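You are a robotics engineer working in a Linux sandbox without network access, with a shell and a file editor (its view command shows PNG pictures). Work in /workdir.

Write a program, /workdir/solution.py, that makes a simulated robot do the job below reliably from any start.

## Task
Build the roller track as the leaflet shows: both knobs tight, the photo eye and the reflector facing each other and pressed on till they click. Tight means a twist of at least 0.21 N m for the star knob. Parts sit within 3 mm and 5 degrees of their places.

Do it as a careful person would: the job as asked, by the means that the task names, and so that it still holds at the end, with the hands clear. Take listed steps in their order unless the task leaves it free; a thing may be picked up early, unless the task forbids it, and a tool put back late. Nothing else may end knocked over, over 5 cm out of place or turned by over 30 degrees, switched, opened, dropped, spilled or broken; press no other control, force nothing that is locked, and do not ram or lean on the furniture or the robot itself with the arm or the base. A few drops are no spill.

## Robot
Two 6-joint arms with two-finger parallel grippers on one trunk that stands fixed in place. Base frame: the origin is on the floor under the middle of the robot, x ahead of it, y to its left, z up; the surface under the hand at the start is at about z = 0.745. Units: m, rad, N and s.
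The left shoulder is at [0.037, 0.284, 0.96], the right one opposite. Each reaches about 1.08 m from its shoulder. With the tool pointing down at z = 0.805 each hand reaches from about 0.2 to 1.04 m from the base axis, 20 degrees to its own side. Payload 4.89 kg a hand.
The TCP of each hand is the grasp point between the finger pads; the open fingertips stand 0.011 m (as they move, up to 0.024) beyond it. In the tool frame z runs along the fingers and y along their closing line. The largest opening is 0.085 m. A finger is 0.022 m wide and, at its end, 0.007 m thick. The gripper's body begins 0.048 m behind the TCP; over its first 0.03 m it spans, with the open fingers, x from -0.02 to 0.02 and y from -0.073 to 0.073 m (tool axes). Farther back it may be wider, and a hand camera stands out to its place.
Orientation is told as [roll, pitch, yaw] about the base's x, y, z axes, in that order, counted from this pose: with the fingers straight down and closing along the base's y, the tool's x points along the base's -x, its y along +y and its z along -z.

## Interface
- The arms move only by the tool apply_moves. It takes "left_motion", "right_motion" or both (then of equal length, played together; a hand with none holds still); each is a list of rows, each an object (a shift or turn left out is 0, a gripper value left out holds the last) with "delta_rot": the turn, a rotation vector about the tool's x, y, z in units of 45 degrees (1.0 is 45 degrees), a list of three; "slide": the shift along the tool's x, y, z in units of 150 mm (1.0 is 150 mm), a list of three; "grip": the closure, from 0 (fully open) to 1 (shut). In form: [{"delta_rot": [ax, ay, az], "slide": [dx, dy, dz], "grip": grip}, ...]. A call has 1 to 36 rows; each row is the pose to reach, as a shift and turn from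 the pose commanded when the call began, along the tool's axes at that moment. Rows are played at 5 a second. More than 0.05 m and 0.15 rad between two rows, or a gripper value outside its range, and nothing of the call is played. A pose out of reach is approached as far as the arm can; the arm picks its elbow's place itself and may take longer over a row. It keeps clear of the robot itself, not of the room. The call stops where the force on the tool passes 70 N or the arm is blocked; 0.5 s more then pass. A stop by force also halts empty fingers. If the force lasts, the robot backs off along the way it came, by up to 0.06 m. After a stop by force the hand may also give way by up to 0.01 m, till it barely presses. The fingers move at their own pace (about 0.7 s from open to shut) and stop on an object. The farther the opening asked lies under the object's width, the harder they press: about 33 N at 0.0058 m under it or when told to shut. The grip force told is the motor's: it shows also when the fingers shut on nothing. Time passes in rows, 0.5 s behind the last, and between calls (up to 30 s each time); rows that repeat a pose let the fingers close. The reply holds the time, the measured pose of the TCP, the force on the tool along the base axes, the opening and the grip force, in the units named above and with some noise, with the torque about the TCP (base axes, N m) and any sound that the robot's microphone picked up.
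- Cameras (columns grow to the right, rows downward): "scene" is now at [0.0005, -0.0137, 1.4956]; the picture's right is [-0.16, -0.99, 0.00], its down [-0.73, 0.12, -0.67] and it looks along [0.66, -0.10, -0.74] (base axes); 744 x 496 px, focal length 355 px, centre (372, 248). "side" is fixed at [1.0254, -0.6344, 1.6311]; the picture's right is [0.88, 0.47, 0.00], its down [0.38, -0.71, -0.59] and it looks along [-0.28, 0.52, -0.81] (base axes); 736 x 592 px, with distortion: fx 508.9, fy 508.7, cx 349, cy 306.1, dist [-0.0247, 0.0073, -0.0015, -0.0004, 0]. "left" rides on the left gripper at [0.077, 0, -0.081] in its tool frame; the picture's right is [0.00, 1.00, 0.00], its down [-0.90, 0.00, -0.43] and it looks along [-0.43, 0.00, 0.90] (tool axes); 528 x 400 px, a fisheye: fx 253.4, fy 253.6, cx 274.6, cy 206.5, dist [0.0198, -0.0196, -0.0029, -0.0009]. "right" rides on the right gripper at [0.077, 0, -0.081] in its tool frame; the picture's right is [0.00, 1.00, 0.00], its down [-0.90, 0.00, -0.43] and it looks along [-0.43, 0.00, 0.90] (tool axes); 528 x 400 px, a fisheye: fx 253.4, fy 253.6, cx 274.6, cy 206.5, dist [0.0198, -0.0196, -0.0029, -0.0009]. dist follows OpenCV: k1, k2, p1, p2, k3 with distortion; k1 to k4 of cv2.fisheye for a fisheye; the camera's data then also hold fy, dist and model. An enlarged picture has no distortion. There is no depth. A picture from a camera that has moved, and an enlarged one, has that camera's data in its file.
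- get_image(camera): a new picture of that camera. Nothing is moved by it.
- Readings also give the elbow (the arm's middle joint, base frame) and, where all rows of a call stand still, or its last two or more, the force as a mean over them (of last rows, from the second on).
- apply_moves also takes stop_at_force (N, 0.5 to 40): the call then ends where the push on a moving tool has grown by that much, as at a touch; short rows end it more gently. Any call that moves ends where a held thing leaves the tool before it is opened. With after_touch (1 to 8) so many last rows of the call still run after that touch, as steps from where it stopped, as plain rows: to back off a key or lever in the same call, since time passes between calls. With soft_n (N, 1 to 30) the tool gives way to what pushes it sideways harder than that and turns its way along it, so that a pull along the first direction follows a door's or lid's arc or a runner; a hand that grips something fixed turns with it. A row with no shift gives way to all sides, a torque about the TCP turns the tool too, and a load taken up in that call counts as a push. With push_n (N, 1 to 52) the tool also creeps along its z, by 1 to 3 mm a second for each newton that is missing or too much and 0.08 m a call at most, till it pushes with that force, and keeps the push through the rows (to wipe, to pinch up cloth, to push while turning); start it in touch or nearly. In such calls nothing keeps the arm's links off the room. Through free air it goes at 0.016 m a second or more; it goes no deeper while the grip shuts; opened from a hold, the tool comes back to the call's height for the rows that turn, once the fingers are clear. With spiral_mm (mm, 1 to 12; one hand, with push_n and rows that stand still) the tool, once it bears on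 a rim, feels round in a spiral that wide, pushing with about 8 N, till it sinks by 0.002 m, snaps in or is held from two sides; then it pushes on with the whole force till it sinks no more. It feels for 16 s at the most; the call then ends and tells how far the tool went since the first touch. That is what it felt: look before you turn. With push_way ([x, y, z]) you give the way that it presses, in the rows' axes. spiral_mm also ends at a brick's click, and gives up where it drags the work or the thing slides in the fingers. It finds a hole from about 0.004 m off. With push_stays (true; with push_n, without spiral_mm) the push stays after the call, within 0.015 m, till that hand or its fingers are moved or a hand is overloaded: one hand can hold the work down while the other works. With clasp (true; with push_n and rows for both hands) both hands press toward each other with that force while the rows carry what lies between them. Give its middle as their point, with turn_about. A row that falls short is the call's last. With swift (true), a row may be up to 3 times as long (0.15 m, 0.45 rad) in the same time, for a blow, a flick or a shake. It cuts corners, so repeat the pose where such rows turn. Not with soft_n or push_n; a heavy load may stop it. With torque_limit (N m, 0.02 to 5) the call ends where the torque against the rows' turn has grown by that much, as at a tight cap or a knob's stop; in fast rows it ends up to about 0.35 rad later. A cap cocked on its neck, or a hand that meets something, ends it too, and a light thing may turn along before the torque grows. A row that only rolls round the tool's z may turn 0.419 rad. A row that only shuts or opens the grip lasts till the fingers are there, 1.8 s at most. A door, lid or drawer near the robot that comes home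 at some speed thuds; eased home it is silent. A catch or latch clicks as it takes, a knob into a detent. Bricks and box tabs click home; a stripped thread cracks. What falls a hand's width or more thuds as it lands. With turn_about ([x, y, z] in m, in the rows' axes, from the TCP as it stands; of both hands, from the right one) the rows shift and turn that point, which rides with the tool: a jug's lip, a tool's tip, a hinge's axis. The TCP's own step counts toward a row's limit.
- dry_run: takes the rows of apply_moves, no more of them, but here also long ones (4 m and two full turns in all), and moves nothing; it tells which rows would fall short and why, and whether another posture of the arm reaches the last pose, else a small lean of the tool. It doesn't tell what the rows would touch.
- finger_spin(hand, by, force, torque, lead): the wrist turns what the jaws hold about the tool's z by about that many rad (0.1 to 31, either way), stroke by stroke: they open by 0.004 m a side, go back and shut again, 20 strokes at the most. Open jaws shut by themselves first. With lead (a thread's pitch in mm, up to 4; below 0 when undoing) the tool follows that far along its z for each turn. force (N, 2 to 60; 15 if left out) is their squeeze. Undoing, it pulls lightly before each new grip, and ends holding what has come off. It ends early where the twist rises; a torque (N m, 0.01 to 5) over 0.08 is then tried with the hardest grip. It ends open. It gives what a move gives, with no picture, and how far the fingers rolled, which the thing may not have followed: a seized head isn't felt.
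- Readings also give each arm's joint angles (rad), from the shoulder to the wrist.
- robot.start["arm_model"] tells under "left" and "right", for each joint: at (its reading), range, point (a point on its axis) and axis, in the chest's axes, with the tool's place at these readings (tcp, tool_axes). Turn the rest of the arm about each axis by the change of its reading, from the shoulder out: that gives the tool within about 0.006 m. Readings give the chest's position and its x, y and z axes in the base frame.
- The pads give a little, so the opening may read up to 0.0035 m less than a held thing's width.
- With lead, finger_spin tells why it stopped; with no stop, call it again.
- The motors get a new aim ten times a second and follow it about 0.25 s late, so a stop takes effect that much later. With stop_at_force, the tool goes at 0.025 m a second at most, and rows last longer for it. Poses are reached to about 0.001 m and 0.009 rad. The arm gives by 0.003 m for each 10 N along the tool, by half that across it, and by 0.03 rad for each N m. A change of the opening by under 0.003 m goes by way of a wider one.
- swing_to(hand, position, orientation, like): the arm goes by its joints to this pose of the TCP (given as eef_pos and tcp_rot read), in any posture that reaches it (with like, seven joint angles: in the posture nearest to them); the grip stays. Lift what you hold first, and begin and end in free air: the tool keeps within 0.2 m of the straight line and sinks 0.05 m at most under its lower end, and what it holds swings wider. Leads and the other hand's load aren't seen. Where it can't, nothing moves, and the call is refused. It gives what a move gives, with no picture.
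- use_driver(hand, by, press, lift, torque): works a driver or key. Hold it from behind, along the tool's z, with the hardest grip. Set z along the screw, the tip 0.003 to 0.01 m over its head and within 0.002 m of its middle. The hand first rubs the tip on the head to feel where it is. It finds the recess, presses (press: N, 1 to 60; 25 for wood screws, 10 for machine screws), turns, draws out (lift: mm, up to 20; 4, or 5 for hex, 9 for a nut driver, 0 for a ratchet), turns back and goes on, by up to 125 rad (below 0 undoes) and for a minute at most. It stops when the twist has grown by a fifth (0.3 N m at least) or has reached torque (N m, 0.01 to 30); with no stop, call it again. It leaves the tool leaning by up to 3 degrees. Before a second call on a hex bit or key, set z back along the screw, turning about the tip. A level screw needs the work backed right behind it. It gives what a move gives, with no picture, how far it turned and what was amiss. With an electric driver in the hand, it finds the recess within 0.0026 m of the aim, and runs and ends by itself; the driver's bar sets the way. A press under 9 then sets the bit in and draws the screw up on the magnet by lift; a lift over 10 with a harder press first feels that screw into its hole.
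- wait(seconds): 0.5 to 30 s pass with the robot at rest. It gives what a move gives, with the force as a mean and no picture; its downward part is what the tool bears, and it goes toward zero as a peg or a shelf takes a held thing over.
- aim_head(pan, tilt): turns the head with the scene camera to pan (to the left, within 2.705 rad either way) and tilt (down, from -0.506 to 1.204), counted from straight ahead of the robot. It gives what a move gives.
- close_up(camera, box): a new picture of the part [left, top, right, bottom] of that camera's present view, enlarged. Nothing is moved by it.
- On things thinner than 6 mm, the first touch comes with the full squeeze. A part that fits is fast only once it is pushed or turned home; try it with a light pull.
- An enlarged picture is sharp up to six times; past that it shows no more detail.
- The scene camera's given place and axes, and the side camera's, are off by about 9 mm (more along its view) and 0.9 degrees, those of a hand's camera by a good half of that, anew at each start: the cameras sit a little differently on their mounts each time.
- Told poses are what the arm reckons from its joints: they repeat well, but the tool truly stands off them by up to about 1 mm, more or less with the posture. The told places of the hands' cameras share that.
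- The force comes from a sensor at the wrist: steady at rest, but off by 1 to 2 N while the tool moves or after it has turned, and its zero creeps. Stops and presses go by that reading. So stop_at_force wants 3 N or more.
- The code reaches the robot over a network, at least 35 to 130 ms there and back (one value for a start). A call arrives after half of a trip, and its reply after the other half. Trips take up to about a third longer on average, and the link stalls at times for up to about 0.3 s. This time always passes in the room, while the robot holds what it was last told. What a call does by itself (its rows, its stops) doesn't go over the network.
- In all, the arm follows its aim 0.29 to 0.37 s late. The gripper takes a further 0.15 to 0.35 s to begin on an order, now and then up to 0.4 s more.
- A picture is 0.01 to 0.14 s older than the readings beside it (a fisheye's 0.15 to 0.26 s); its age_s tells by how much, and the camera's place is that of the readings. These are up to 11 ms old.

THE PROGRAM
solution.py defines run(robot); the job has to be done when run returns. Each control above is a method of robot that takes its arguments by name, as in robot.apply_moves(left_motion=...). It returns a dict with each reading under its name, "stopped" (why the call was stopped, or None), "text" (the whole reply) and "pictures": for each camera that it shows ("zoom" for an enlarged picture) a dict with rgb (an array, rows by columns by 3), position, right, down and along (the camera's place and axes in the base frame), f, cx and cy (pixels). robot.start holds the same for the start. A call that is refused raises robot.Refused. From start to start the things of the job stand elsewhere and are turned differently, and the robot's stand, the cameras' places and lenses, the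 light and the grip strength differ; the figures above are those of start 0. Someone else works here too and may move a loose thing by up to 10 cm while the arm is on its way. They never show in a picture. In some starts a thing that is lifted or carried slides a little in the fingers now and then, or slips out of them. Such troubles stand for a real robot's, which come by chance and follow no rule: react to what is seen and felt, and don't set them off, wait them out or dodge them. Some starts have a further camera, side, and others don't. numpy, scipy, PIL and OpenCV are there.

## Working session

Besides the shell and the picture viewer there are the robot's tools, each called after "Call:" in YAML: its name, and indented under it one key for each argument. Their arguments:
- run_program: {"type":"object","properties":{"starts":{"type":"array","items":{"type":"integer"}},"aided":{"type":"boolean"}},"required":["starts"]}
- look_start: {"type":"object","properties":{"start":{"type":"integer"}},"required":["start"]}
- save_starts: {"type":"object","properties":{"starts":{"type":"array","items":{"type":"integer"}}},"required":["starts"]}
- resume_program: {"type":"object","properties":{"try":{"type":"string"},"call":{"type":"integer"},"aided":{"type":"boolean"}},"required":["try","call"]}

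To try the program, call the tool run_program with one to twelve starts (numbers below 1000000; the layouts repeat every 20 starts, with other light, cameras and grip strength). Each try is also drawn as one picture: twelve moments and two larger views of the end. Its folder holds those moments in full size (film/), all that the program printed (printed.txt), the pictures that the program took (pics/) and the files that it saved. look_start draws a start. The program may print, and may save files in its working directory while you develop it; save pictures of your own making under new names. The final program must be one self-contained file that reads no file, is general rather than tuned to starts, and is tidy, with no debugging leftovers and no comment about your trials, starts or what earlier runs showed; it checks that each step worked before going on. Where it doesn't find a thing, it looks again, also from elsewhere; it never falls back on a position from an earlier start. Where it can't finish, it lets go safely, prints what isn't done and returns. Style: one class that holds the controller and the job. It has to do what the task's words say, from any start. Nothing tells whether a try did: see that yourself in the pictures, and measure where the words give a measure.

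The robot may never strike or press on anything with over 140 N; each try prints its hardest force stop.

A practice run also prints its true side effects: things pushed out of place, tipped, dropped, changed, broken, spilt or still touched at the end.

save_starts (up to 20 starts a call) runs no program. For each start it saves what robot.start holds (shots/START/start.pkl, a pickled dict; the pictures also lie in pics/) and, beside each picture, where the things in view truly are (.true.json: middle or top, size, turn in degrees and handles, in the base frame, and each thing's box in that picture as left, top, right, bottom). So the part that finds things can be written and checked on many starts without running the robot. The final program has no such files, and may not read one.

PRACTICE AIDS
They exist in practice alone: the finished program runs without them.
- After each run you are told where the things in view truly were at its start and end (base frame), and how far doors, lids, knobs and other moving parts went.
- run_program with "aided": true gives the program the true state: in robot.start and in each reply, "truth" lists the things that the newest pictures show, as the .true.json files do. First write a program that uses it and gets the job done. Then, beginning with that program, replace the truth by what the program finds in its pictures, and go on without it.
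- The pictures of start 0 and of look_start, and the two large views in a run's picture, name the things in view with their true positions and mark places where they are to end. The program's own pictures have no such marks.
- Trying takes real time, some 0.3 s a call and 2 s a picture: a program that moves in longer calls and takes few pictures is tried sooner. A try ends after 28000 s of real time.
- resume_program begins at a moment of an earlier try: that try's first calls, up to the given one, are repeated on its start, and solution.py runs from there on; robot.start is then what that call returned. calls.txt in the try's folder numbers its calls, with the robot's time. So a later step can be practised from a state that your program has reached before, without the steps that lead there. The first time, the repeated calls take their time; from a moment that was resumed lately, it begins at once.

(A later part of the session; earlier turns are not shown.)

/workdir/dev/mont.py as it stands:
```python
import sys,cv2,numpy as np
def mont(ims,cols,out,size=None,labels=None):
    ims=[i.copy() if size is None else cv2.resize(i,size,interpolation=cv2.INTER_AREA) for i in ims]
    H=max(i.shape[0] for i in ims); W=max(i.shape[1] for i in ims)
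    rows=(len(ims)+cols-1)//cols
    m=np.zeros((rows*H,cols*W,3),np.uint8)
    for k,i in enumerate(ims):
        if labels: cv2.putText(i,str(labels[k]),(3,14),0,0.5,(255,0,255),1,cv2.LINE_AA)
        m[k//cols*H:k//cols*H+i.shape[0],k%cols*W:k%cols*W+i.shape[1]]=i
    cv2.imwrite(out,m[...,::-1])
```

View /tmp/a.png

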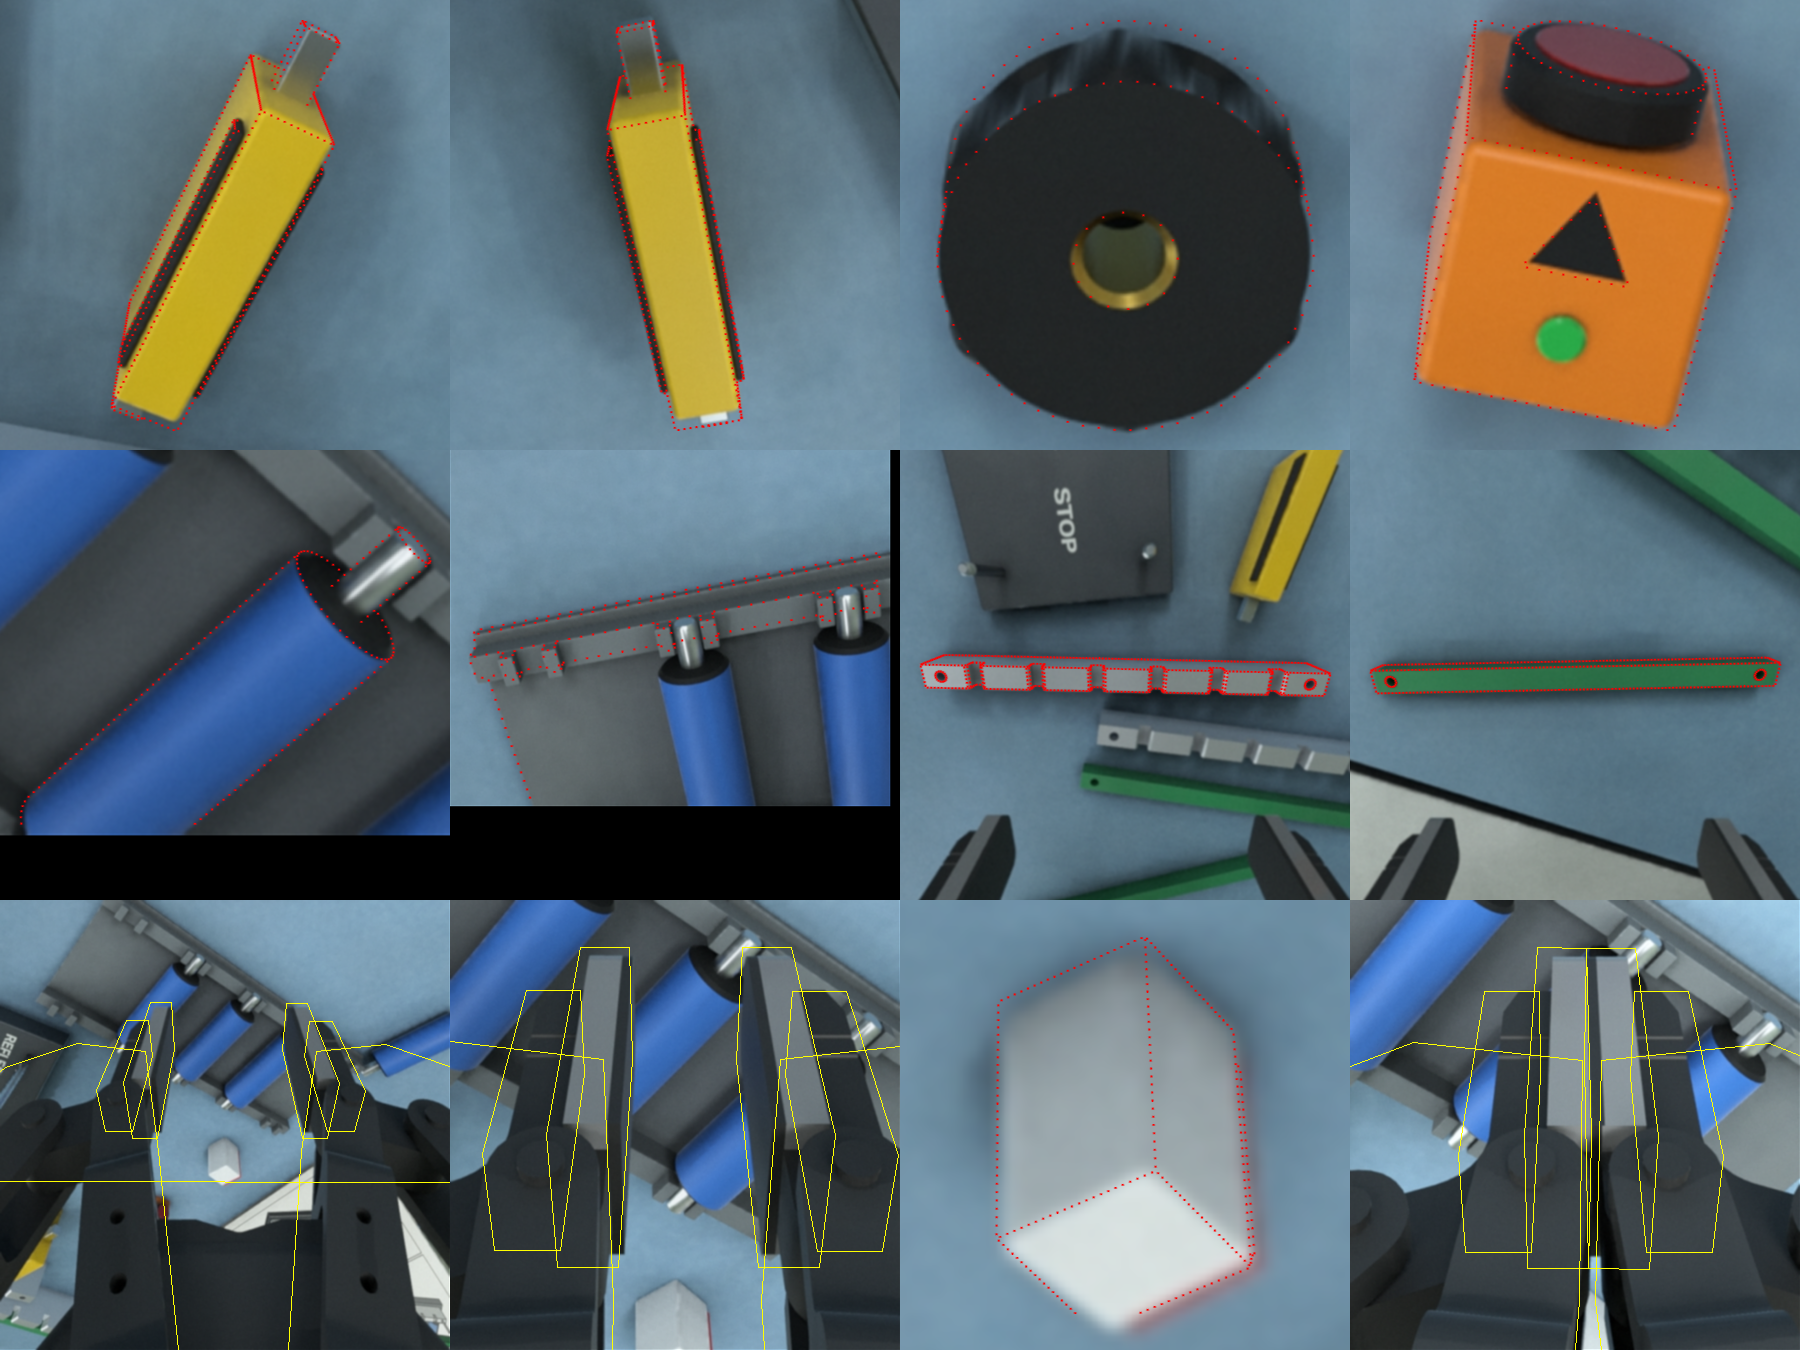

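```bash
cd /workdir && ls -la . src dev runs && cat src/10_head.py src/20_geometry.py
```

```text
.:
total 40
drwxr-xr-x  8 agent agent 4096 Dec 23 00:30 .
drwxr-xr-x 22 root  root  4096 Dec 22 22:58 ..
drwxr-xr-x  2 agent agent 4096 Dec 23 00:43 dev
drwxr-xr-x  2 agent agent 4096 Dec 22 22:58 pics
drwxr-xr-x 19 agent agent 4096 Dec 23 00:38 runs
drwxr-xr-x 22 agent agent 4096 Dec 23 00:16 shots
-rw-r--r--  1 agent agent 3917 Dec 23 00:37 solution.py
drwxr-xr-x  2 agent agent 4096 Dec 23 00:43 src
drwxr-xr-x  3 agent agent 4096 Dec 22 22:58 start0

dev:
total 32
drwxr-xr-x 2 agent agent 4096 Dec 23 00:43 .
drwxr-xr-x 8 agent agent 4096 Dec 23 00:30 ..
-rw-r--r-- 1 agent agent 2352 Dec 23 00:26 base.py
-rw-r--r-- 1 agent agent 3917 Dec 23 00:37 collect.py
-rw-r--r-- 1 agent agent  239 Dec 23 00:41 data.py
-rw-r--r-- 1 agent agent  542 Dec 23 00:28 mont.py
-rw-r--r-- 1 agent agent 2157 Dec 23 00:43 off.py
-rw-r--r-- 1 agent agent 2157 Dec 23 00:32 vis0.py

runs:
total 76
drwxr-xr-x 19 agent agent 4096 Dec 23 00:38 .
drwxr-xr-x  8 agent agent 4096 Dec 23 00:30 ..
drwxr-xr-x  4 agent agent 4096 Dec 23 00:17 002_start0
drwxr-xr-x  4 agent agent 4096 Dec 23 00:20 003_start0
drwxr-xr-x  4 agent agent 4096 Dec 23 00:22 004_start0
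drwxr-xr-x  4 agent agent 4096 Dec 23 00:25 005_start0
drwxr-xr-x  4 agent agent 4096 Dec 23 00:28 006_start0
drwxr-xr-x  4 agent agent 4096 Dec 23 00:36 007_start1
drwxr-xr-x  4 agent agent 4096 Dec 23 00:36 007_start2
drwxr-xr-x  4 agent agent 4096 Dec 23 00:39 008_start10
drwxr-xr-x  4 agent agent 4096 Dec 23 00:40 008_start11
drwxr-xr-x  4 agent agent 4096 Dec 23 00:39 008_start13
drwxr-xr-x  4 agent agent 4096 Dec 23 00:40 008_start14
drwxr-xr-x  4 agent agent 4096 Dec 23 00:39 008_start17
drwxr-xr-x  4 agent agent 4096 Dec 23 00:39 008_start3
drwxr-xr-x  4 agent agent 4096 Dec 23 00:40 008_start4
drwxr-xr-x  4 agent agent 4096 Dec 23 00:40 008_start5
drwxr-xr-x  4 agent agent 4096 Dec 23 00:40 008_start6
drwxr-xr-x  4 agent agent 4096 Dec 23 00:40 008_start9

src:
total 32
drwxr-xr-x 2 agent agent  4096 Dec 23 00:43 .
drwxr-xr-x 8 agent agent  4096 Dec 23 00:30 ..
-rw-r--r-- 1 agent agent  1223 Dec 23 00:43 10_head.py
-rw-r--r-- 1 agent agent  7937 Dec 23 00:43 20_geometry.py
-rw-r--r-- 1 agent agent 11607 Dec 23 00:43 40_vision.py
"""Builds the roller track: side frames, rollers, end stop, guide rails, knobs, photo eye, reflector.

Everything is found with the hand cameras. Each part has a model of convex solids that is fitted to the
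pictures: on the table before it is gripped, in the fingers before it is set down, and in its place after.
Poses are 4 x 4 matrices; a part's origin is the middle of its underside, or of a roller's axis.
"""
from itertools import combinations, product
from types import SimpleNamespace as Record

import cv2
import numpy as np
from scipy.optimize import least_squares
from scipy.spatial import ConvexHull
from scipy.spatial.transform import Rotation

MM = 0.001
TABLE = 0.745
SIDE = {"left": 1, "right": -1}
DOWN = np.diag([-1.0, 1.0, -1.0, 1.0])
CAMERA_PLACE, CAMERA_TILT = (0.077, 0.0, -0.081), 0.4445
FISHEYE_F, FISHEYE_CENTRE, FISHEYE_SIZE = 253.4, (274.6, 206.5), (528, 400)

# The bed's frame has x along the flow arrow; sizes in mm.
POST_X, POST_Y = 128, 46
NOTCHES = (-105, -63, -21, 21, 63, 105)
BED_TOP, FRAME_TOP, RAIL_TOP, STUD_TOP, POST_TOP = 16, 50, 68, 76, 86

# The map of the table: x and y limits and the side of a cell.
MAP_X, MAP_Y, CELL = (0.16, 1.10), (-0.76, 0.76), 0.002


class RollerTrack:
    # ------------------------------------------------------------------ poses and solids

    @staticmethod
    def pose(shift=(0, 0, 0), turn=(0, 0, 0)):
        shift = np.asarray(shift, float)
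        matrix = np.zeros(shift.shape[:-1] + (4, 4))
        matrix[..., :3, :3] = Rotation.from_rotvec(turn).as_matrix()
        matrix[..., :3, 3], matrix[..., 3, 3] = shift, 1
        return matrix

    def at(self, x=0, y=0, z=0, yaw=0):
        """A pose from a shift in mm and a turn about z."""
        return self.pose(np.array([x, y, z]) * MM, (0, 0, yaw))

    @staticmethod
    def carry(pose, points):
        return points @ np.swapaxes(pose[..., :3, :3], -1, -2) + pose[..., None, :3, 3]

    @staticmethod
    def apart(one, other):
        """The distance and the angle between two poses."""
        step = np.linalg.inv(one) @ other
        return np.linalg.norm(step[:3, 3]), Rotation.from_matrix(step[:3, :3]).magnitude()

    @staticmethod
    def solid(corners, colour=None):
        corners = np.array(corners, float) * MM
        planes = ConvexHull(corners).equations
        first = np.unique(planes.round(6) + 0.0, axis=0, return_index=True)[1]
        return Record(corners=corners, planes=planes[first], colour=colour)

    def block(self, x, y, z, colour=None):
        """A box; each side is given by its two limits, or by one number for plus and minus."""
        return self.solid(list(product(*[(-s, s) if np.isscalar(s) else s for s in (x, y, z)])), colour)

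    def rod(self, axis, middle, rings, colour=None):
        """A round solid along an axis, from its rings (place on the axis, radius)."""
        angles = np.linspace(0, 2 * np.pi, 24, endpoint=False)
        circle = np.c_[np.cos(angles), np.sin(angles)] * 1.005
        return self.solid(np.vstack([np.insert(middle + radius * circle, axis, place, axis=1)
                                     for place, radius in rings]), colour)

    def shape(self, solids, marks=(), spacing=1.5):
        """A model: points along the solids' edges and the marks' outlines, and coloured points on the faces."""
        lines, skin, colours = [], [], []
        for solid in solids:
            on = np.abs(solid.corners @ solid.planes[:, :3].T + solid.planes[:, 3]) < 1e-7
            for i, j in combinations(range(len(solid.planes)), 2):
                ends = solid.corners[on[:, i] & on[:, j]]
                if len(ends) == 2:
                    lines.append((*ends, solid.planes[i, :3], solid.planes[j, :3]))
            for face, plane in zip(on.T, solid.planes) if solid.colour else ():
                corners = solid.corners[face]
                middle, area = corners.mean(0), np.prod(np.linalg.svd(corners - corners.mean(0))[1][:2])
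                for k in range(int(np.clip(area / (3 * spacing * MM) ** 2, 1, 40))):
                    share = 0.9 * np.sqrt((k * 0.618 + 0.5) % 1)
                    skin.append([middle + share * (corners[k % len(corners)] - middle), plane[:3]])
                    colours.append(solid.colour)
        up = np.array([0.0, 0.0, 1.0])
        for outline in marks:
            outline = np.array(outline, float) * MM
            lines += [(start, end, up, up) for start, end in zip(outline, np.roll(outline, 1, axis=0))]
        edges = []
        for start, end, one, other in lines:
            length = np.linalg.norm(end - start)
            count = max(1, round(length / (spacing * MM)))
            edges += [[start + (end - start) * (k + 0.5) / count, (end - start) / length, one, other]
                      for k in range(count)]
        edges = np.array(edges)
        aside = (edges[:, 2] - edges[:, 3]) * 0.1 * MM
        flush = self.inside(solids, edges[:, 0] + aside) | self.inside(solids, edges[:, 0] - aside)
        flush &= np.abs(aside).any(axis=1)
        corners = np.vstack([solid.corners for solid in solids])
        return Record(solids=solids, edges=edges[~flush], skin=np.array(skin).reshape(-1, 2, 3),
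                      colours=np.array(colours), corners=corners, middle=(corners.min(0) + corners.max(0)) / 2)

    @staticmethod
    def inside(solids, points):
        return np.any([(points @ s.planes[:, :3].T + s.planes[:, 3]).max(1) < -1e-6 for s in solids], axis=0)

    def make_shapes(self):
        def ring(x, y, z, radius):
            return [(x + radius * np.cos(a), y + radius * np.sin(a), z) for a in np.arange(16) * np.pi / 8]

        def tooth(low, high, chamfers):
            profile = [(low, 24), (high, 24), (low, 32.5), (high, 32.5),
                       (low + 1.5 * chamfers[0], 34), (high - 1.5 * chamfers[1], 34)]
            profile = [p for k, p in enumerate(profile) if k not in (2, 3) or chamfers[k - 2]]
            return self.solid([(x, y, z) for x, z in profile for y in (-8, 8)], "light")

        posts = [self.rod(2, (-POST_X, y), ((BED_TOP, 3), (POST_TOP - 5, 3), (POST_TOP, 1.2)))
                 for y in (-POST_Y, POST_Y)]
        studs = [self.rod(2, (POST_X, y), ((BED_TOP, 3), (STUD_TOP - 1, 3), (STUD_TOP, 2.2)))
                 for y in (-POST_Y, POST_Y)]
        arrow = [(x, y, BED_TOP) for x, y in ((-23, 1.6), (52, 1.6), (52, 10), (70, 0), (52, -10), (52, -1.6), (-23, -1.6))]
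        limits = [-140] + [n + s for n in NOTCHES for s in (-4.4, 4.4)] + [140]
        teeth = [tooth(limits[2 * k], limits[2 * k + 1], (k > 0, k < 6)) for k in range(7)]
        pegs = [self.block((x - 4, x + 4), (y - 2, y + 2), (14, 20))
                for x in (-48, 48) for y in np.add.outer(np.arange(-2, 3) * 52, (-7, 7)).ravel()]
        return {
            "bed": self.shape([self.block(149.8, 64.8, (0, BED_TOP), "dark")] + posts + studs, [arrow], 3),
            "frame": self.shape([self.block(140, 8, (0, 24))] + teeth,
                                [ring(x, 0, 34, 3.7) for x in (-POST_X, POST_X)], 2.5),
            "rail": self.shape([self.block(140, 8, (0, 18), "green")],
                               [ring(x, 0, 18, 3.7) for x in (-POST_X, POST_X)], 2.5),
            "roller": self.shape([self.rod(0, (0, 0), ((-36, 12), (36, 12)), "blue"),
                                  self.rod(0, (0, 0), ((-52, 4), (52, 4)))]),
            "stop": self.shape([self.block(37, 8, (0, 52), "yellow"), self.block(52, 4, (22, 30)),
                                self.block(30, 10, (38, 46))]),
            "knob": self.shape([self.rod(2, (0, 0), ((0, 15.2), (16, 15.2)), "black")], [ring(0, 0, 16, 4.3)]),
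            "eye": self.shape([self.block(11, 11, (0, 30), "orange"), self.rod(0, (0, 18), ((11, 8), (16, 8)))],
                              [[(1, -4.5, 30), (8, 0, 30), (1, 4.5, 30)]], 1),
            "reflector": self.shape([self.block(11, 11, (0, 30), "light"),
                                     self.block((11, 14), 10, (3, 27), "red")], spacing=1),
            "cradle": self.shape([self.block(56, 125, (0, 4), "dark"), self.block((-52, -44), 125, (4, 14)),
                                  self.block((44, 52), 125, (4, 14))] + pegs, spacing=4),
        }

    @staticmethod
    def fingertip(opening):
        """How far the fingertips stand beyond the TCP."""
        return np.sqrt(0.057 ** 2 - (opening / 2 - 0.0056) ** 2) - 0.0328

    def gripper(self, opening):
        """The solids of a hand in its tool frame."""
        gap, tip = opening / 2 / MM, self.fingertip(opening) / MM
        solids = [self.block(22, 44, (-78, -48)), self.block(40, 44, (-240, -70)),
                  self.block((55, 100), 22, (-125, -62))]
        for side in (-1, 1):
            solids += [self.block(11, (side * gap, side * (gap + 7.5)), (tip - 38, tip)),
                       self.block(8, (side * (gap + 7), side * (gap + 15)), (tip - 38, tip - 7)),
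                       self.solid([(x, side * y, z) for x in (-20, 20) for y, z in (
                           (gap + 1, tip - 36), (gap + 20, tip - 33), (gap + 34, tip - 42),
                           (6, -75), (74, -55), (74, -75))])]
        return solids
```

```bash
cd /workdir && cat src/40_vision.py dev/off.py dev/data.py dev/collect.py; nproc; free -g
```

```text
    # ------------------------------------------------------------------ pictures

    def make_view(self, hand, picture):
        axes = Rotation.from_matrix(np.array([picture["right"], picture["down"], picture["along"]]).T).as_matrix()
        tool = self.pose(self.reading[hand + "_eef_pos"])
        tool[:3, :3] = axes @ self.told_mount[:3, :3].T
        rgb = np.asarray(picture["rgb"], np.float32)
        return Record(hand=hand, tool=tool, f=picture["f"], centre=np.array([picture["cx"], picture["cy"]]) - 0.5,
                      size=np.array(rgb.shape[1::-1]), tone=cv2.GaussianBlur(rgb, (0, 0), 0.7), ridges=None,
                      colours=self.colour_maps(hand, rgb), fingers=self.gripper(self.reading[hand + "_opening"]))

    def colour_maps(self, hand, rgb):
        """How well each pixel suits each colour, judged against the table's own tint and brightness."""
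        def ramp(value, low, high):
            return np.clip((value - low) / (high - low), 0, 1).astype(np.float32)

        logs = np.log(cv2.GaussianBlur(rgb, (0, 0), 0.9) + 6)
        tint, level = logs[..., (0, 2)] - logs[..., 1:2], logs.mean(-1)
        table, sample = self.table_tint[hand], tint[::3, ::3][level[::3, ::3] > 4]
        for reach in (0.1, 0.08, 0.06, 0.05):
            near = np.linalg.norm(sample - table, axis=1) < reach
            if near.sum() > 1500:
                table = sample[near].mean(0)
        self.table_tint[hand] = 0.7 * self.table_tint[hand] + 0.3 * table
        red, blue = np.moveaxis(tint - table - (0.19, -0.12), -1, 0)
        strength, hue = np.hypot(red, blue), np.degrees(np.arctan2(blue, red))

        def coloured(middle, width, least):
            off = np.abs((hue - middle + 180) % 360 - 180)
            return ramp(off, width + 5, width - 5) * ramp(strength, 0.75 * least, 1.25 * least)

        maps = {"blue": coloured(132, 22, 0.45), "green": coloured(210, 28, 0.4), "yellow": coloured(275, 16, 0.6),
                "orange": coloured(307, 16, 0.55), "red": coloured(355, 28, 0.4), "brass": coloured(285, 30, 0.3)}
        maps["table"] = coloured(150, 35, 0.125) * (1 - maps["blue"])
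        weight = cv2.resize(maps["table"] * (level > 3.8), None, fx=0.125, fy=0.125, interpolation=cv2.INTER_AREA)
        small = cv2.resize(level * maps["table"] * (level > 3.8), weight.shape[::-1], interpolation=cv2.INTER_AREA)
        usual = (small.sum() + 4.9) / (weight.sum() + 1)
        around = (cv2.GaussianBlur(small, (0, 0), 2.5) + 0.02 * usual) / (cv2.GaussianBlur(weight, (0, 0), 2.5) + 0.02)
        level -= cv2.resize(around.astype(np.float32), level.shape[::-1])
        grey = ramp(strength, 0.17, 0.09)
        maps["light"] = grey * ramp(level, -0.25, -0.05)
        maps["dark"] = grey * ramp(level, -0.05, -0.25)
        maps["black"] = ramp(strength, 0.3, 0.2) * ramp(level, -0.5, -0.8)
        maps["table"] *= ramp(level, -1.3, -0.9)
        return maps

    def camera(self, view):
        return view.tool @ self.mount[view.hand]

    def project(self, view, points, camera=None):
        seen = self.carry(np.linalg.inv(self.camera(view) if camera is None else camera), points)
        return seen[..., :2] / np.maximum(seen[..., 2:], 0.01) * view.f + view.centre

    def in_sight(self, view, points, blockers=()):
        """Which points are in the picture and hidden by neither the hand nor the blockers (solids, pose)."""
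        pixels = self.project(view, points)
        free = np.all((pixels > 4) & (pixels < view.size - 5), axis=1)
        for solids, pose in [(view.fingers, view.tool), *blockers]:
            back = np.linalg.inv(pose)
            eye, ends = (back @ self.camera(view))[:3, 3], self.carry(back, points)
            for solid in solids:
                outside = solid.planes[:, :3] @ eye + solid.planes[:, 3] + 0.05 * MM
                if outside.max() > 0:
                    rate = (ends - eye) @ solid.planes[:, :3].T + 1e-12
                    enter = np.where(rate < 0, -outside / rate, 0).max(1)
                    free &= enter > np.where(rate > 0, -outside / rate, 1).min(1).clip(max=1)
        return free

    def features(self, view, shape, pose, blockers):
        """The model's edge points and upward skin points that the view can show."""
        blockers = [(shape.solids, pose), *blockers]
        eye = (np.linalg.inv(pose) @ self.camera(view))[:3, 3]
        facing = np.einsum("nkj,nj->nk", shape.edges[:, 2:], eye - shape.edges[:, 0]) > 0
        bend = np.einsum("nj,nj->n", shape.edges[:, 2], shape.edges[:, 3])
        edges = shape.edges[np.where((bend > 0.8) & (bend < 0.999), facing[:, 0] != facing[:, 1], facing.any(1))]
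        edges = edges[self.in_sight(view, self.carry(pose, edges[:, 0]), blockers)]
        shown = (np.einsum("nj,nj->n", shape.skin[:, 1], eye - shape.skin[:, 0]) > 0)
        shown &= shape.skin[:, 1] @ pose[2, :3] > (0.3 if "light" in shape.colours else -0.3)
        shown &= self.in_sight(view, self.carry(pose, shape.skin[:, 0]), blockers)
        return Record(view=view, points=edges[:, 0], along=edges[:, 1], skin=shape.skin[shown, 0],
                      colours=shape.colours[shown])

    def edge_normals(self, seen, pose):
        pixels = self.project(seen.view, self.carry(pose, seen.points))
        along = self.project(seen.view, self.carry(pose, seen.points + seen.along * 1e-4)) - pixels
        return pixels, along[:, ::-1] * (-1, 1) / (np.linalg.norm(along, axis=1, keepdims=True) + 1e-12)

    @staticmethod
    def ridge_maps(view):
        """For eight directions, how clearly an edge across that direction runs through each pixel."""
        if view.ridges is None:
            roots = np.sqrt(view.tone + 10)
            dx, dy = cv2.Sobel(roots, -1, 1, 0, scale=1 / 8), cv2.Sobel(roots, -1, 0, 1, scale=1 / 8)
            view.ridges = []
            for angle in np.arange(8) * np.pi / 8:
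                across = np.linalg.norm(dx * np.cos(angle) + dy * np.sin(angle), axis=2)
                along = np.linalg.norm(dy * np.cos(angle) - dx * np.sin(angle), axis=2)
                clear = np.maximum(across - along - 0.03, 0).astype(np.float32)
                view.ridges.append(clear / (clear + 0.25))
        return view.ridges

    def match_edges(self, seen, pose, reach):
        """Where the picture shows an edge within reach (pixels) of each model edge point."""
        pixels, normals = self.edge_normals(seen, pose)
        steps = np.arange(-reach - 1, reach + 1.1, 0.5)
        grid = (pixels[:, None] + steps[:, None] * normals[:, None]).astype(np.float32)
        profile = cv2.remap(seen.view.tone, grid[..., 0], grid[..., 1], cv2.INTER_CUBIC, borderMode=cv2.BORDER_REPLICATE)
        slope, steps = np.linalg.norm(profile[:, 2:] - profile[:, :-2], axis=2), steps[2:-2]
        left, middle, right = slope[:, :-2], slope[:, 1:-1], slope[:, 2:]
        merit = np.where((middle >= left) & (middle > right), middle * np.exp(-(steps / reach) ** 2), 0)
        best = np.arange(len(pixels)), merit.argmax(1)
        finer = 0.25 * (left[best] - right[best]) / np.minimum(left[best] - 2 * middle[best] + right[best], -1e-6)
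        weight = np.where(merit[best] > 0, np.clip((middle[best] - 3) / 12, 0, 1), 0)
        return pixels + (steps[best[1]] + finer.clip(-0.25, 0.25))[:, None] * normals, normals, weight

    def rate(self, seen, pose, trials, blur):
        """How well each trial pose near a pose suits the picture: its edges and its colours, both from 0 to 1."""
        view = seen.view

        def cells(points):
            pixels = np.rint(self.project(view, self.carry(trials, points))).astype(int)
            return pixels[..., 1].clip(0, view.size[1] - 1), pixels[..., 0].clip(0, view.size[0] - 1)

        ridges = self.ridge_maps(view)
        if blur >= 1:
            disc = cv2.getStructuringElement(cv2.MORPH_ELLIPSE, (2 * int(blur) + 1,) * 2)
            ridges = [cv2.GaussianBlur(cv2.dilate(ridge, disc), (0, 0), blur / 2) for ridge in ridges]
        normals = self.edge_normals(seen, pose)[1]
        direction = np.rint(np.arctan2(normals[:, 1], normals[:, 0]) * 8 / np.pi).astype(int) % 8
        stride = 1 + len(trials) * len(direction) // 400000
        edge = np.array(ridges)[(direction[::stride], *cells(seen.points[::stride]))].mean(1)
        shares = [view.colours[colour][cells(seen.skin[seen.colours == colour])] for colour in set(seen.colours)]
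        return edge, np.hstack(shares).mean(1) if shares else np.zeros(len(trials))

    def fit(self, view, shape, guess, spread, blockers=(), axes=None, search=True):
        """The model's pose in a view, within a spread (three shifts in mm, three turns in degrees, along the
        base's or the given axes) of a guess, with how well its edges and colours suit; None if out of sight."""
        spread = np.r_[np.multiply(spread[:3], MM), np.radians(spread[3:])]
        frame = self.pose(self.carry(guess, shape.middle)[0])
        frame[:3, :3] = np.eye(3) if axes is None else axes[:3, :3]
        rest = np.linalg.inv(frame) @ guess

        def moved(step):
            return frame @ self.pose(step[..., :3] * spread[:3], step[..., 3:] * spread[3:]) @ rest

        def refine(step):
            for reach in (3, 2, 1.5):
                seen = self.features(view, shape, moved(step), blockers)
                if len(seen.points) < 12:
                    return None
                found, normals, weight = self.match_edges(seen, moved(step), reach)
                for _ in range(3):
                    nearby = moved(step + np.vstack([np.zeros(6), 1e-3 * np.eye(6)]))
                    off = ((self.project(view, self.carry(nearby, seen.points)) - found) * normals).sum(-1)
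                    slope = (off[1:] - off[0]) / 1e-3
                    trust = slope * weight / (1 + (off[0] * 3 / reach) ** 2) ** 2 * min(4, 600 / len(weight))
                    step = step - np.linalg.solve(trust @ slope.T + 4 * np.eye(6), trust @ off[0] + 4 * step)
            pose = moved(step)
            edge, colour = self.rate(seen, pose, pose[None], 0)
            return Record(pose=pose, edge=edge[0], colour=colour[0], seen=seen,
                          merit=edge[0] + 0.5 * colour[0] - 0.01 * step @ step)

        steps = np.zeros((1, 6))
        if search:
            random = np.random.default_rng(0)
            width = np.ones(6)
            for level in range(5):
                seen = self.features(view, shape, moved(steps[0]), blockers)
                if len(seen.points) < 12:
                    return None
                nearby = self.project(view, self.carry(moved(steps[0] + np.vstack([np.zeros(6), np.eye(6)])), seen.points))
                sweep = np.linalg.norm(nearby[1:] - nearby[0], axis=-1).mean(1)
                steps = np.vstack([steps, steps[random.integers(len(steps), size=1500)]
                                   + random.uniform(-1, 1, (1500, 6)) * width]).clip(-1.2, 1.2)
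                blur = (sweep * width).max() / 7
                edge, colour = self.rate(seen, moved(steps[0]), moved(steps), blur)
                steps = steps[np.argsort(-(edge + 0.5 * colour - 0.01 * (steps ** 2).sum(1)))[:30]]
                width = np.minimum(width, 3.2 * blur / (sweep + 1e-9))
                if blur < 1:
                    break
            distinct = [steps[0]]
            for step in steps[1:]:
                if min(np.abs((step - other) * sweep).max() for other in distinct) > 2.5:
                    distinct.append(step)
            steps = distinct[:3]
        return max(filter(None, map(refine, steps)), key=lambda result: result.merit, default=None)

"""offline helpers"""
import sys,glob,pickle,time,os
sys.path.insert(0,'/workdir/dev')
import numpy as np, cv2
from mont import mont
np.set_printoptions(suppress=True,precision=2,linewidth=200)
src=''.join(open(f).read() for f in sorted(glob.glob('/workdir/src/*.py')))
exec(compile(src,'/tmp/all.py','exec')); open('/tmp/all.py','w').write(src)
_shapes=None
def blank():
    global _shapes
    t=RollerTrack.__new__(RollerTrack)
    a=CAMERA_TILT; M=t.pose(CAMERA_PLACE); M[:3,:3]=np.array([[0,1,0],[-np.cos(a),0,-np.sin(a)],[-np.sin(a),0,np.cos(a)]]).T
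    t.told_mount=M; t.mount={h:M.copy() for h in SIDE}; t.table_tint={h:np.array([-.22,.11]) for h in SIDE}
    _shapes=_shapes or t.make_shapes(); t.shapes=_shapes
    return t
def mk(t,l):
    t.reading=l[4]; v=t.make_view(l[1],l[3]['pictures']['zoom']); v.tag=l[0]; return v
def draw(t,v,fits,crop=None,size=400,fingers=False):
    im=v.tone.clip(0,255).astype(np.uint8)
    P=[t.project(v,t.carry(f.pose,f.seen.points)) for f in fits if f]
    lo,hi=np.zeros(2),v.size.astype(float)
    if crop and P:
        A=np.vstack(P); c=(A.min(0)+A.max(0))/2; r=(A.max(0)-A.min(0)).max()/2*crop; lo,hi=c-r,c+r
    k=size/(hi-lo).max(); im=cv2.warpAffine(im,np.array([[k,0,-lo[0]*k],[0,k,-lo[1]*k]]),(size,size),flags=cv2.INTER_CUBIC)
    for p in P:
        for u in (p-lo)*k: cv2.circle(im,(int(u[0]*16),int(u[1]*16)),8,(255,0,0),-1,cv2.LINE_AA,4)
    if fingers:
        for s in v.fingers[:1]+v.fingers[3:]:
            h=cv2.convexHull(((t.project(v,t.carry(v.tool,s.corners))-lo)*k).clip(-5000,5000).astype(np.int32)); cv2.polylines(im,[h],True,(255,255,0),1)
    return im
KIND={'track bed':'bed','side frame':'frame','guide rail':'rail','conveyor roller':'roller','end stop':'stop','star knob':'knob','photo eye':'eye','reflector':'reflector','roller cradle':'cradle'}
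def truepose(t,th):
    k=KIND[th['name']]; yaw=np.radians(th['yaw']); c=np.array(th['centre'])
    if k in('roller','stop','eye'): yaw+=np.pi/2
    if k=='reflector': yaw-=np.pi/2
    T=t.pose([c[0],c[1],c[2] if k=='roller' else TABLE],(0,0,yaw))
    if k=='eye': T=T@t.at(-2.5)
    if k=='reflector': T=T@t.at(-1.5)
    return T
import glob,pickle,re
def logs():
    for f in sorted(glob.glob('/workdir/runs/00[78]_start*/log.pkl'),key=lambda f:int(re.findall(r'start(\d+)',f)[0])):
        T,L=pickle.load(open(f,'rb')); yield int(re.findall(r'start(\d+)',f)[0]),T,L
import numpy as np, cv2, pickle
from types import SimpleNamespace as NS
from scipy.spatial.transform import Rotation as Rot
TABLE=0.745
def pose(p=(0,0,0),r=(0,0,0)):
    T=np.eye(4); T[:3,:3]=Rot.from_rotvec(r).as_matrix(); T[:3,3]=p; return T
DOWN=np.diag([-1.,1,-1,1])
def down(p,yaw): return pose(p,(0,0,yaw))@DOWN
a=0.4445
MOUNT=np.eye(4); MOUNT[:3,:3]=np.array([[0,1,0],[-np.cos(a),0,-np.sin(a)],[-np.sin(a),0,np.cos(a)]]).T; MOUNT[:3,3]=[0.077,0,-0.081]
SIDE={'left':1,'right':-1}
class C:
    def __init__(s,robot):
        s.r=robot; s.last=robot.start; s.log=[]; s.f=open('dev.txt','w')
        s.cmd={h:s.tool(h) for h in SIDE}
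    def say(s,*a): print(*a,file=s.f,flush=True)
    def tool(s,h):
        T=pose(s.last[h+'_eef_pos']); T[:3,:3]=Rot.from_euler('xyz',s.last[h+'_tcp_rot']).as_matrix(); return T@DOWN
    def arm(s,h,T):
        w=T[:3,3]-0.242*T[:3,2]-[0.06,0.42*SIDE[h],0.96]
        az=np.arctan2(w[1],w[0])+SIDE[h]*np.arcsin(min(1,0.134/np.hypot(*w[:2])))
        n=np.array([-np.sin(az),np.cos(az),0]); out=np.cross(T[:3,2],n); out/=np.linalg.norm(out)
        e=w-0.1*out; e-=n*(e@n)
        return np.linalg.norm(e),az,np.arctan2(-out@T[:3,1],-out@T[:3,0])
    def move(s,h,G,grip=None):
        A=s.cmd[h]; _,a0,r0=s.arm(h,A); st,a1,r1=s.arm(h,G); turn=a1+r1-a0-r0
        rest=Rot.from_matrix(Rot.from_rotvec([0,0,-turn]).as_matrix()@G[:3,:3]@A[:3,:3].T).as_rotvec()
        n=int(max(1,np.ceil(np.linalg.norm(G[:3,3]-A[:3,3])/0.045),np.ceil((abs(turn)+np.linalg.norm(rest))/0.14)))
        way=[pose(A[:3,3]+(G[:3,3]-A[:3,3])*k/n,(0,0,turn*k/n))@pose(r=rest*k/n)@pose(r=Rot.from_matrix(A[:3,:3]).as_rotvec()) for k in range(1,n+1)]
        for i in range(0,n,20):
            rows=[]
            for W in way[i:i+20]:
                D=np.linalg.inv(s.cmd[h])@W
                rows.append({'slide':(D[:3,3]/.15).tolist(),'delta_rot':(Rot.from_matrix(D[:3,:3]).as_rotvec()/(np.pi/4)).tolist()})
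                if grip is not None: rows[-1]['grip']=grip
            s.last=s.r.apply_moves(**{h+'_motion':rows+rows[-1:]}); s.cmd[h]=W
            E=np.linalg.inv(W)@s.tool(h); e=np.linalg.norm(E[:3,3]),Rot.from_matrix(E[:3,:3]).magnitude()
            if e[0]>0.003 or e[1]>0.03 or s.last['stopped']:
                s.say('SHORT',h,np.round(W[:3,3],3),np.round(e,3),np.round(s.arm(h,W),3),s.last[h+'_joint angles'],s.last['stopped']); s.cmd[h]=s.tool(h); return False
        return True
    def zoom(s,h,box,tag):
        r=s.r.close_up(camera=h,box=box); r['truth']=None; s.log.append((tag,h,box,r,s.last))
    def park(s,h):
        s.move(h,down([0.40,0.78*SIDE[h],1.15],0.6*SIDE[h]),grip=0.5)
def run(robot):
    c=C(robot); T=robot.start['truth']
    bed=[t for t in T if t['name']=='track bed'][0]; b=np.array(bed['centre'][:2]); by=np.radians(bed['yaw'])
    c.park('left')
    for h in ('right','left'):
        sd=SIDE[h]
        for x,y in ((.50,.12),(.77,.13),(.82,.44),(.50,.44)):
            c.move(h,down([x,y*sd,1.1],0),grip=0); c.zoom(h,[125,2,425,260],'survey')
        for dx,dy,z,yaw in ((0,.1,1.02,0),(0,-.1,1.02,0),(0,0,.95,1.5),(0,0,.95,-1.5)):
            c.move(h,down([b[0]+dx+.03*np.cos(yaw),b[1]+dy+.03*np.sin(yaw),z],yaw)); c.zoom(h,[125,2,425,260],'cal')
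        for t in T:
            p=np.array(t['centre'])
            if (p[1]>0)!=(sd>0) or t['name'] in('track bed',) or 'lens' in t['name']: continue
            big=t['size'][0]>.2 or t['size'][1]>.2
            yaw=0; G=down([p[0]+.04,p[1],.95 if big else .89],yaw)
            while c.arm(h,G)[0]>0.80: G[0,3]-=0.01
            up=c.cmd[h].copy(); up[2,3]=max(up[2,3],.89)
            if not 0.2<c.arm(h,G)[0] or G[0,3]>bed['centre'][0]+.36: continue
            if c.move(h,G): c.zoom(h,[135,2,415,270] if big else [185,40,365,220],t['name'])
        up=c.cmd[h].copy(); up[:3,3]=[.5,.3*sd,1.1]; c.move(h,up)
        c.park(h)
    if False: pass
    pickle.dump((T,c.log),open('log.pkl','wb'))
2
               total        used        free      shared  buff/cache   available
Mem:               3           0           3           0           0           3
Swap:              0           0           0
```

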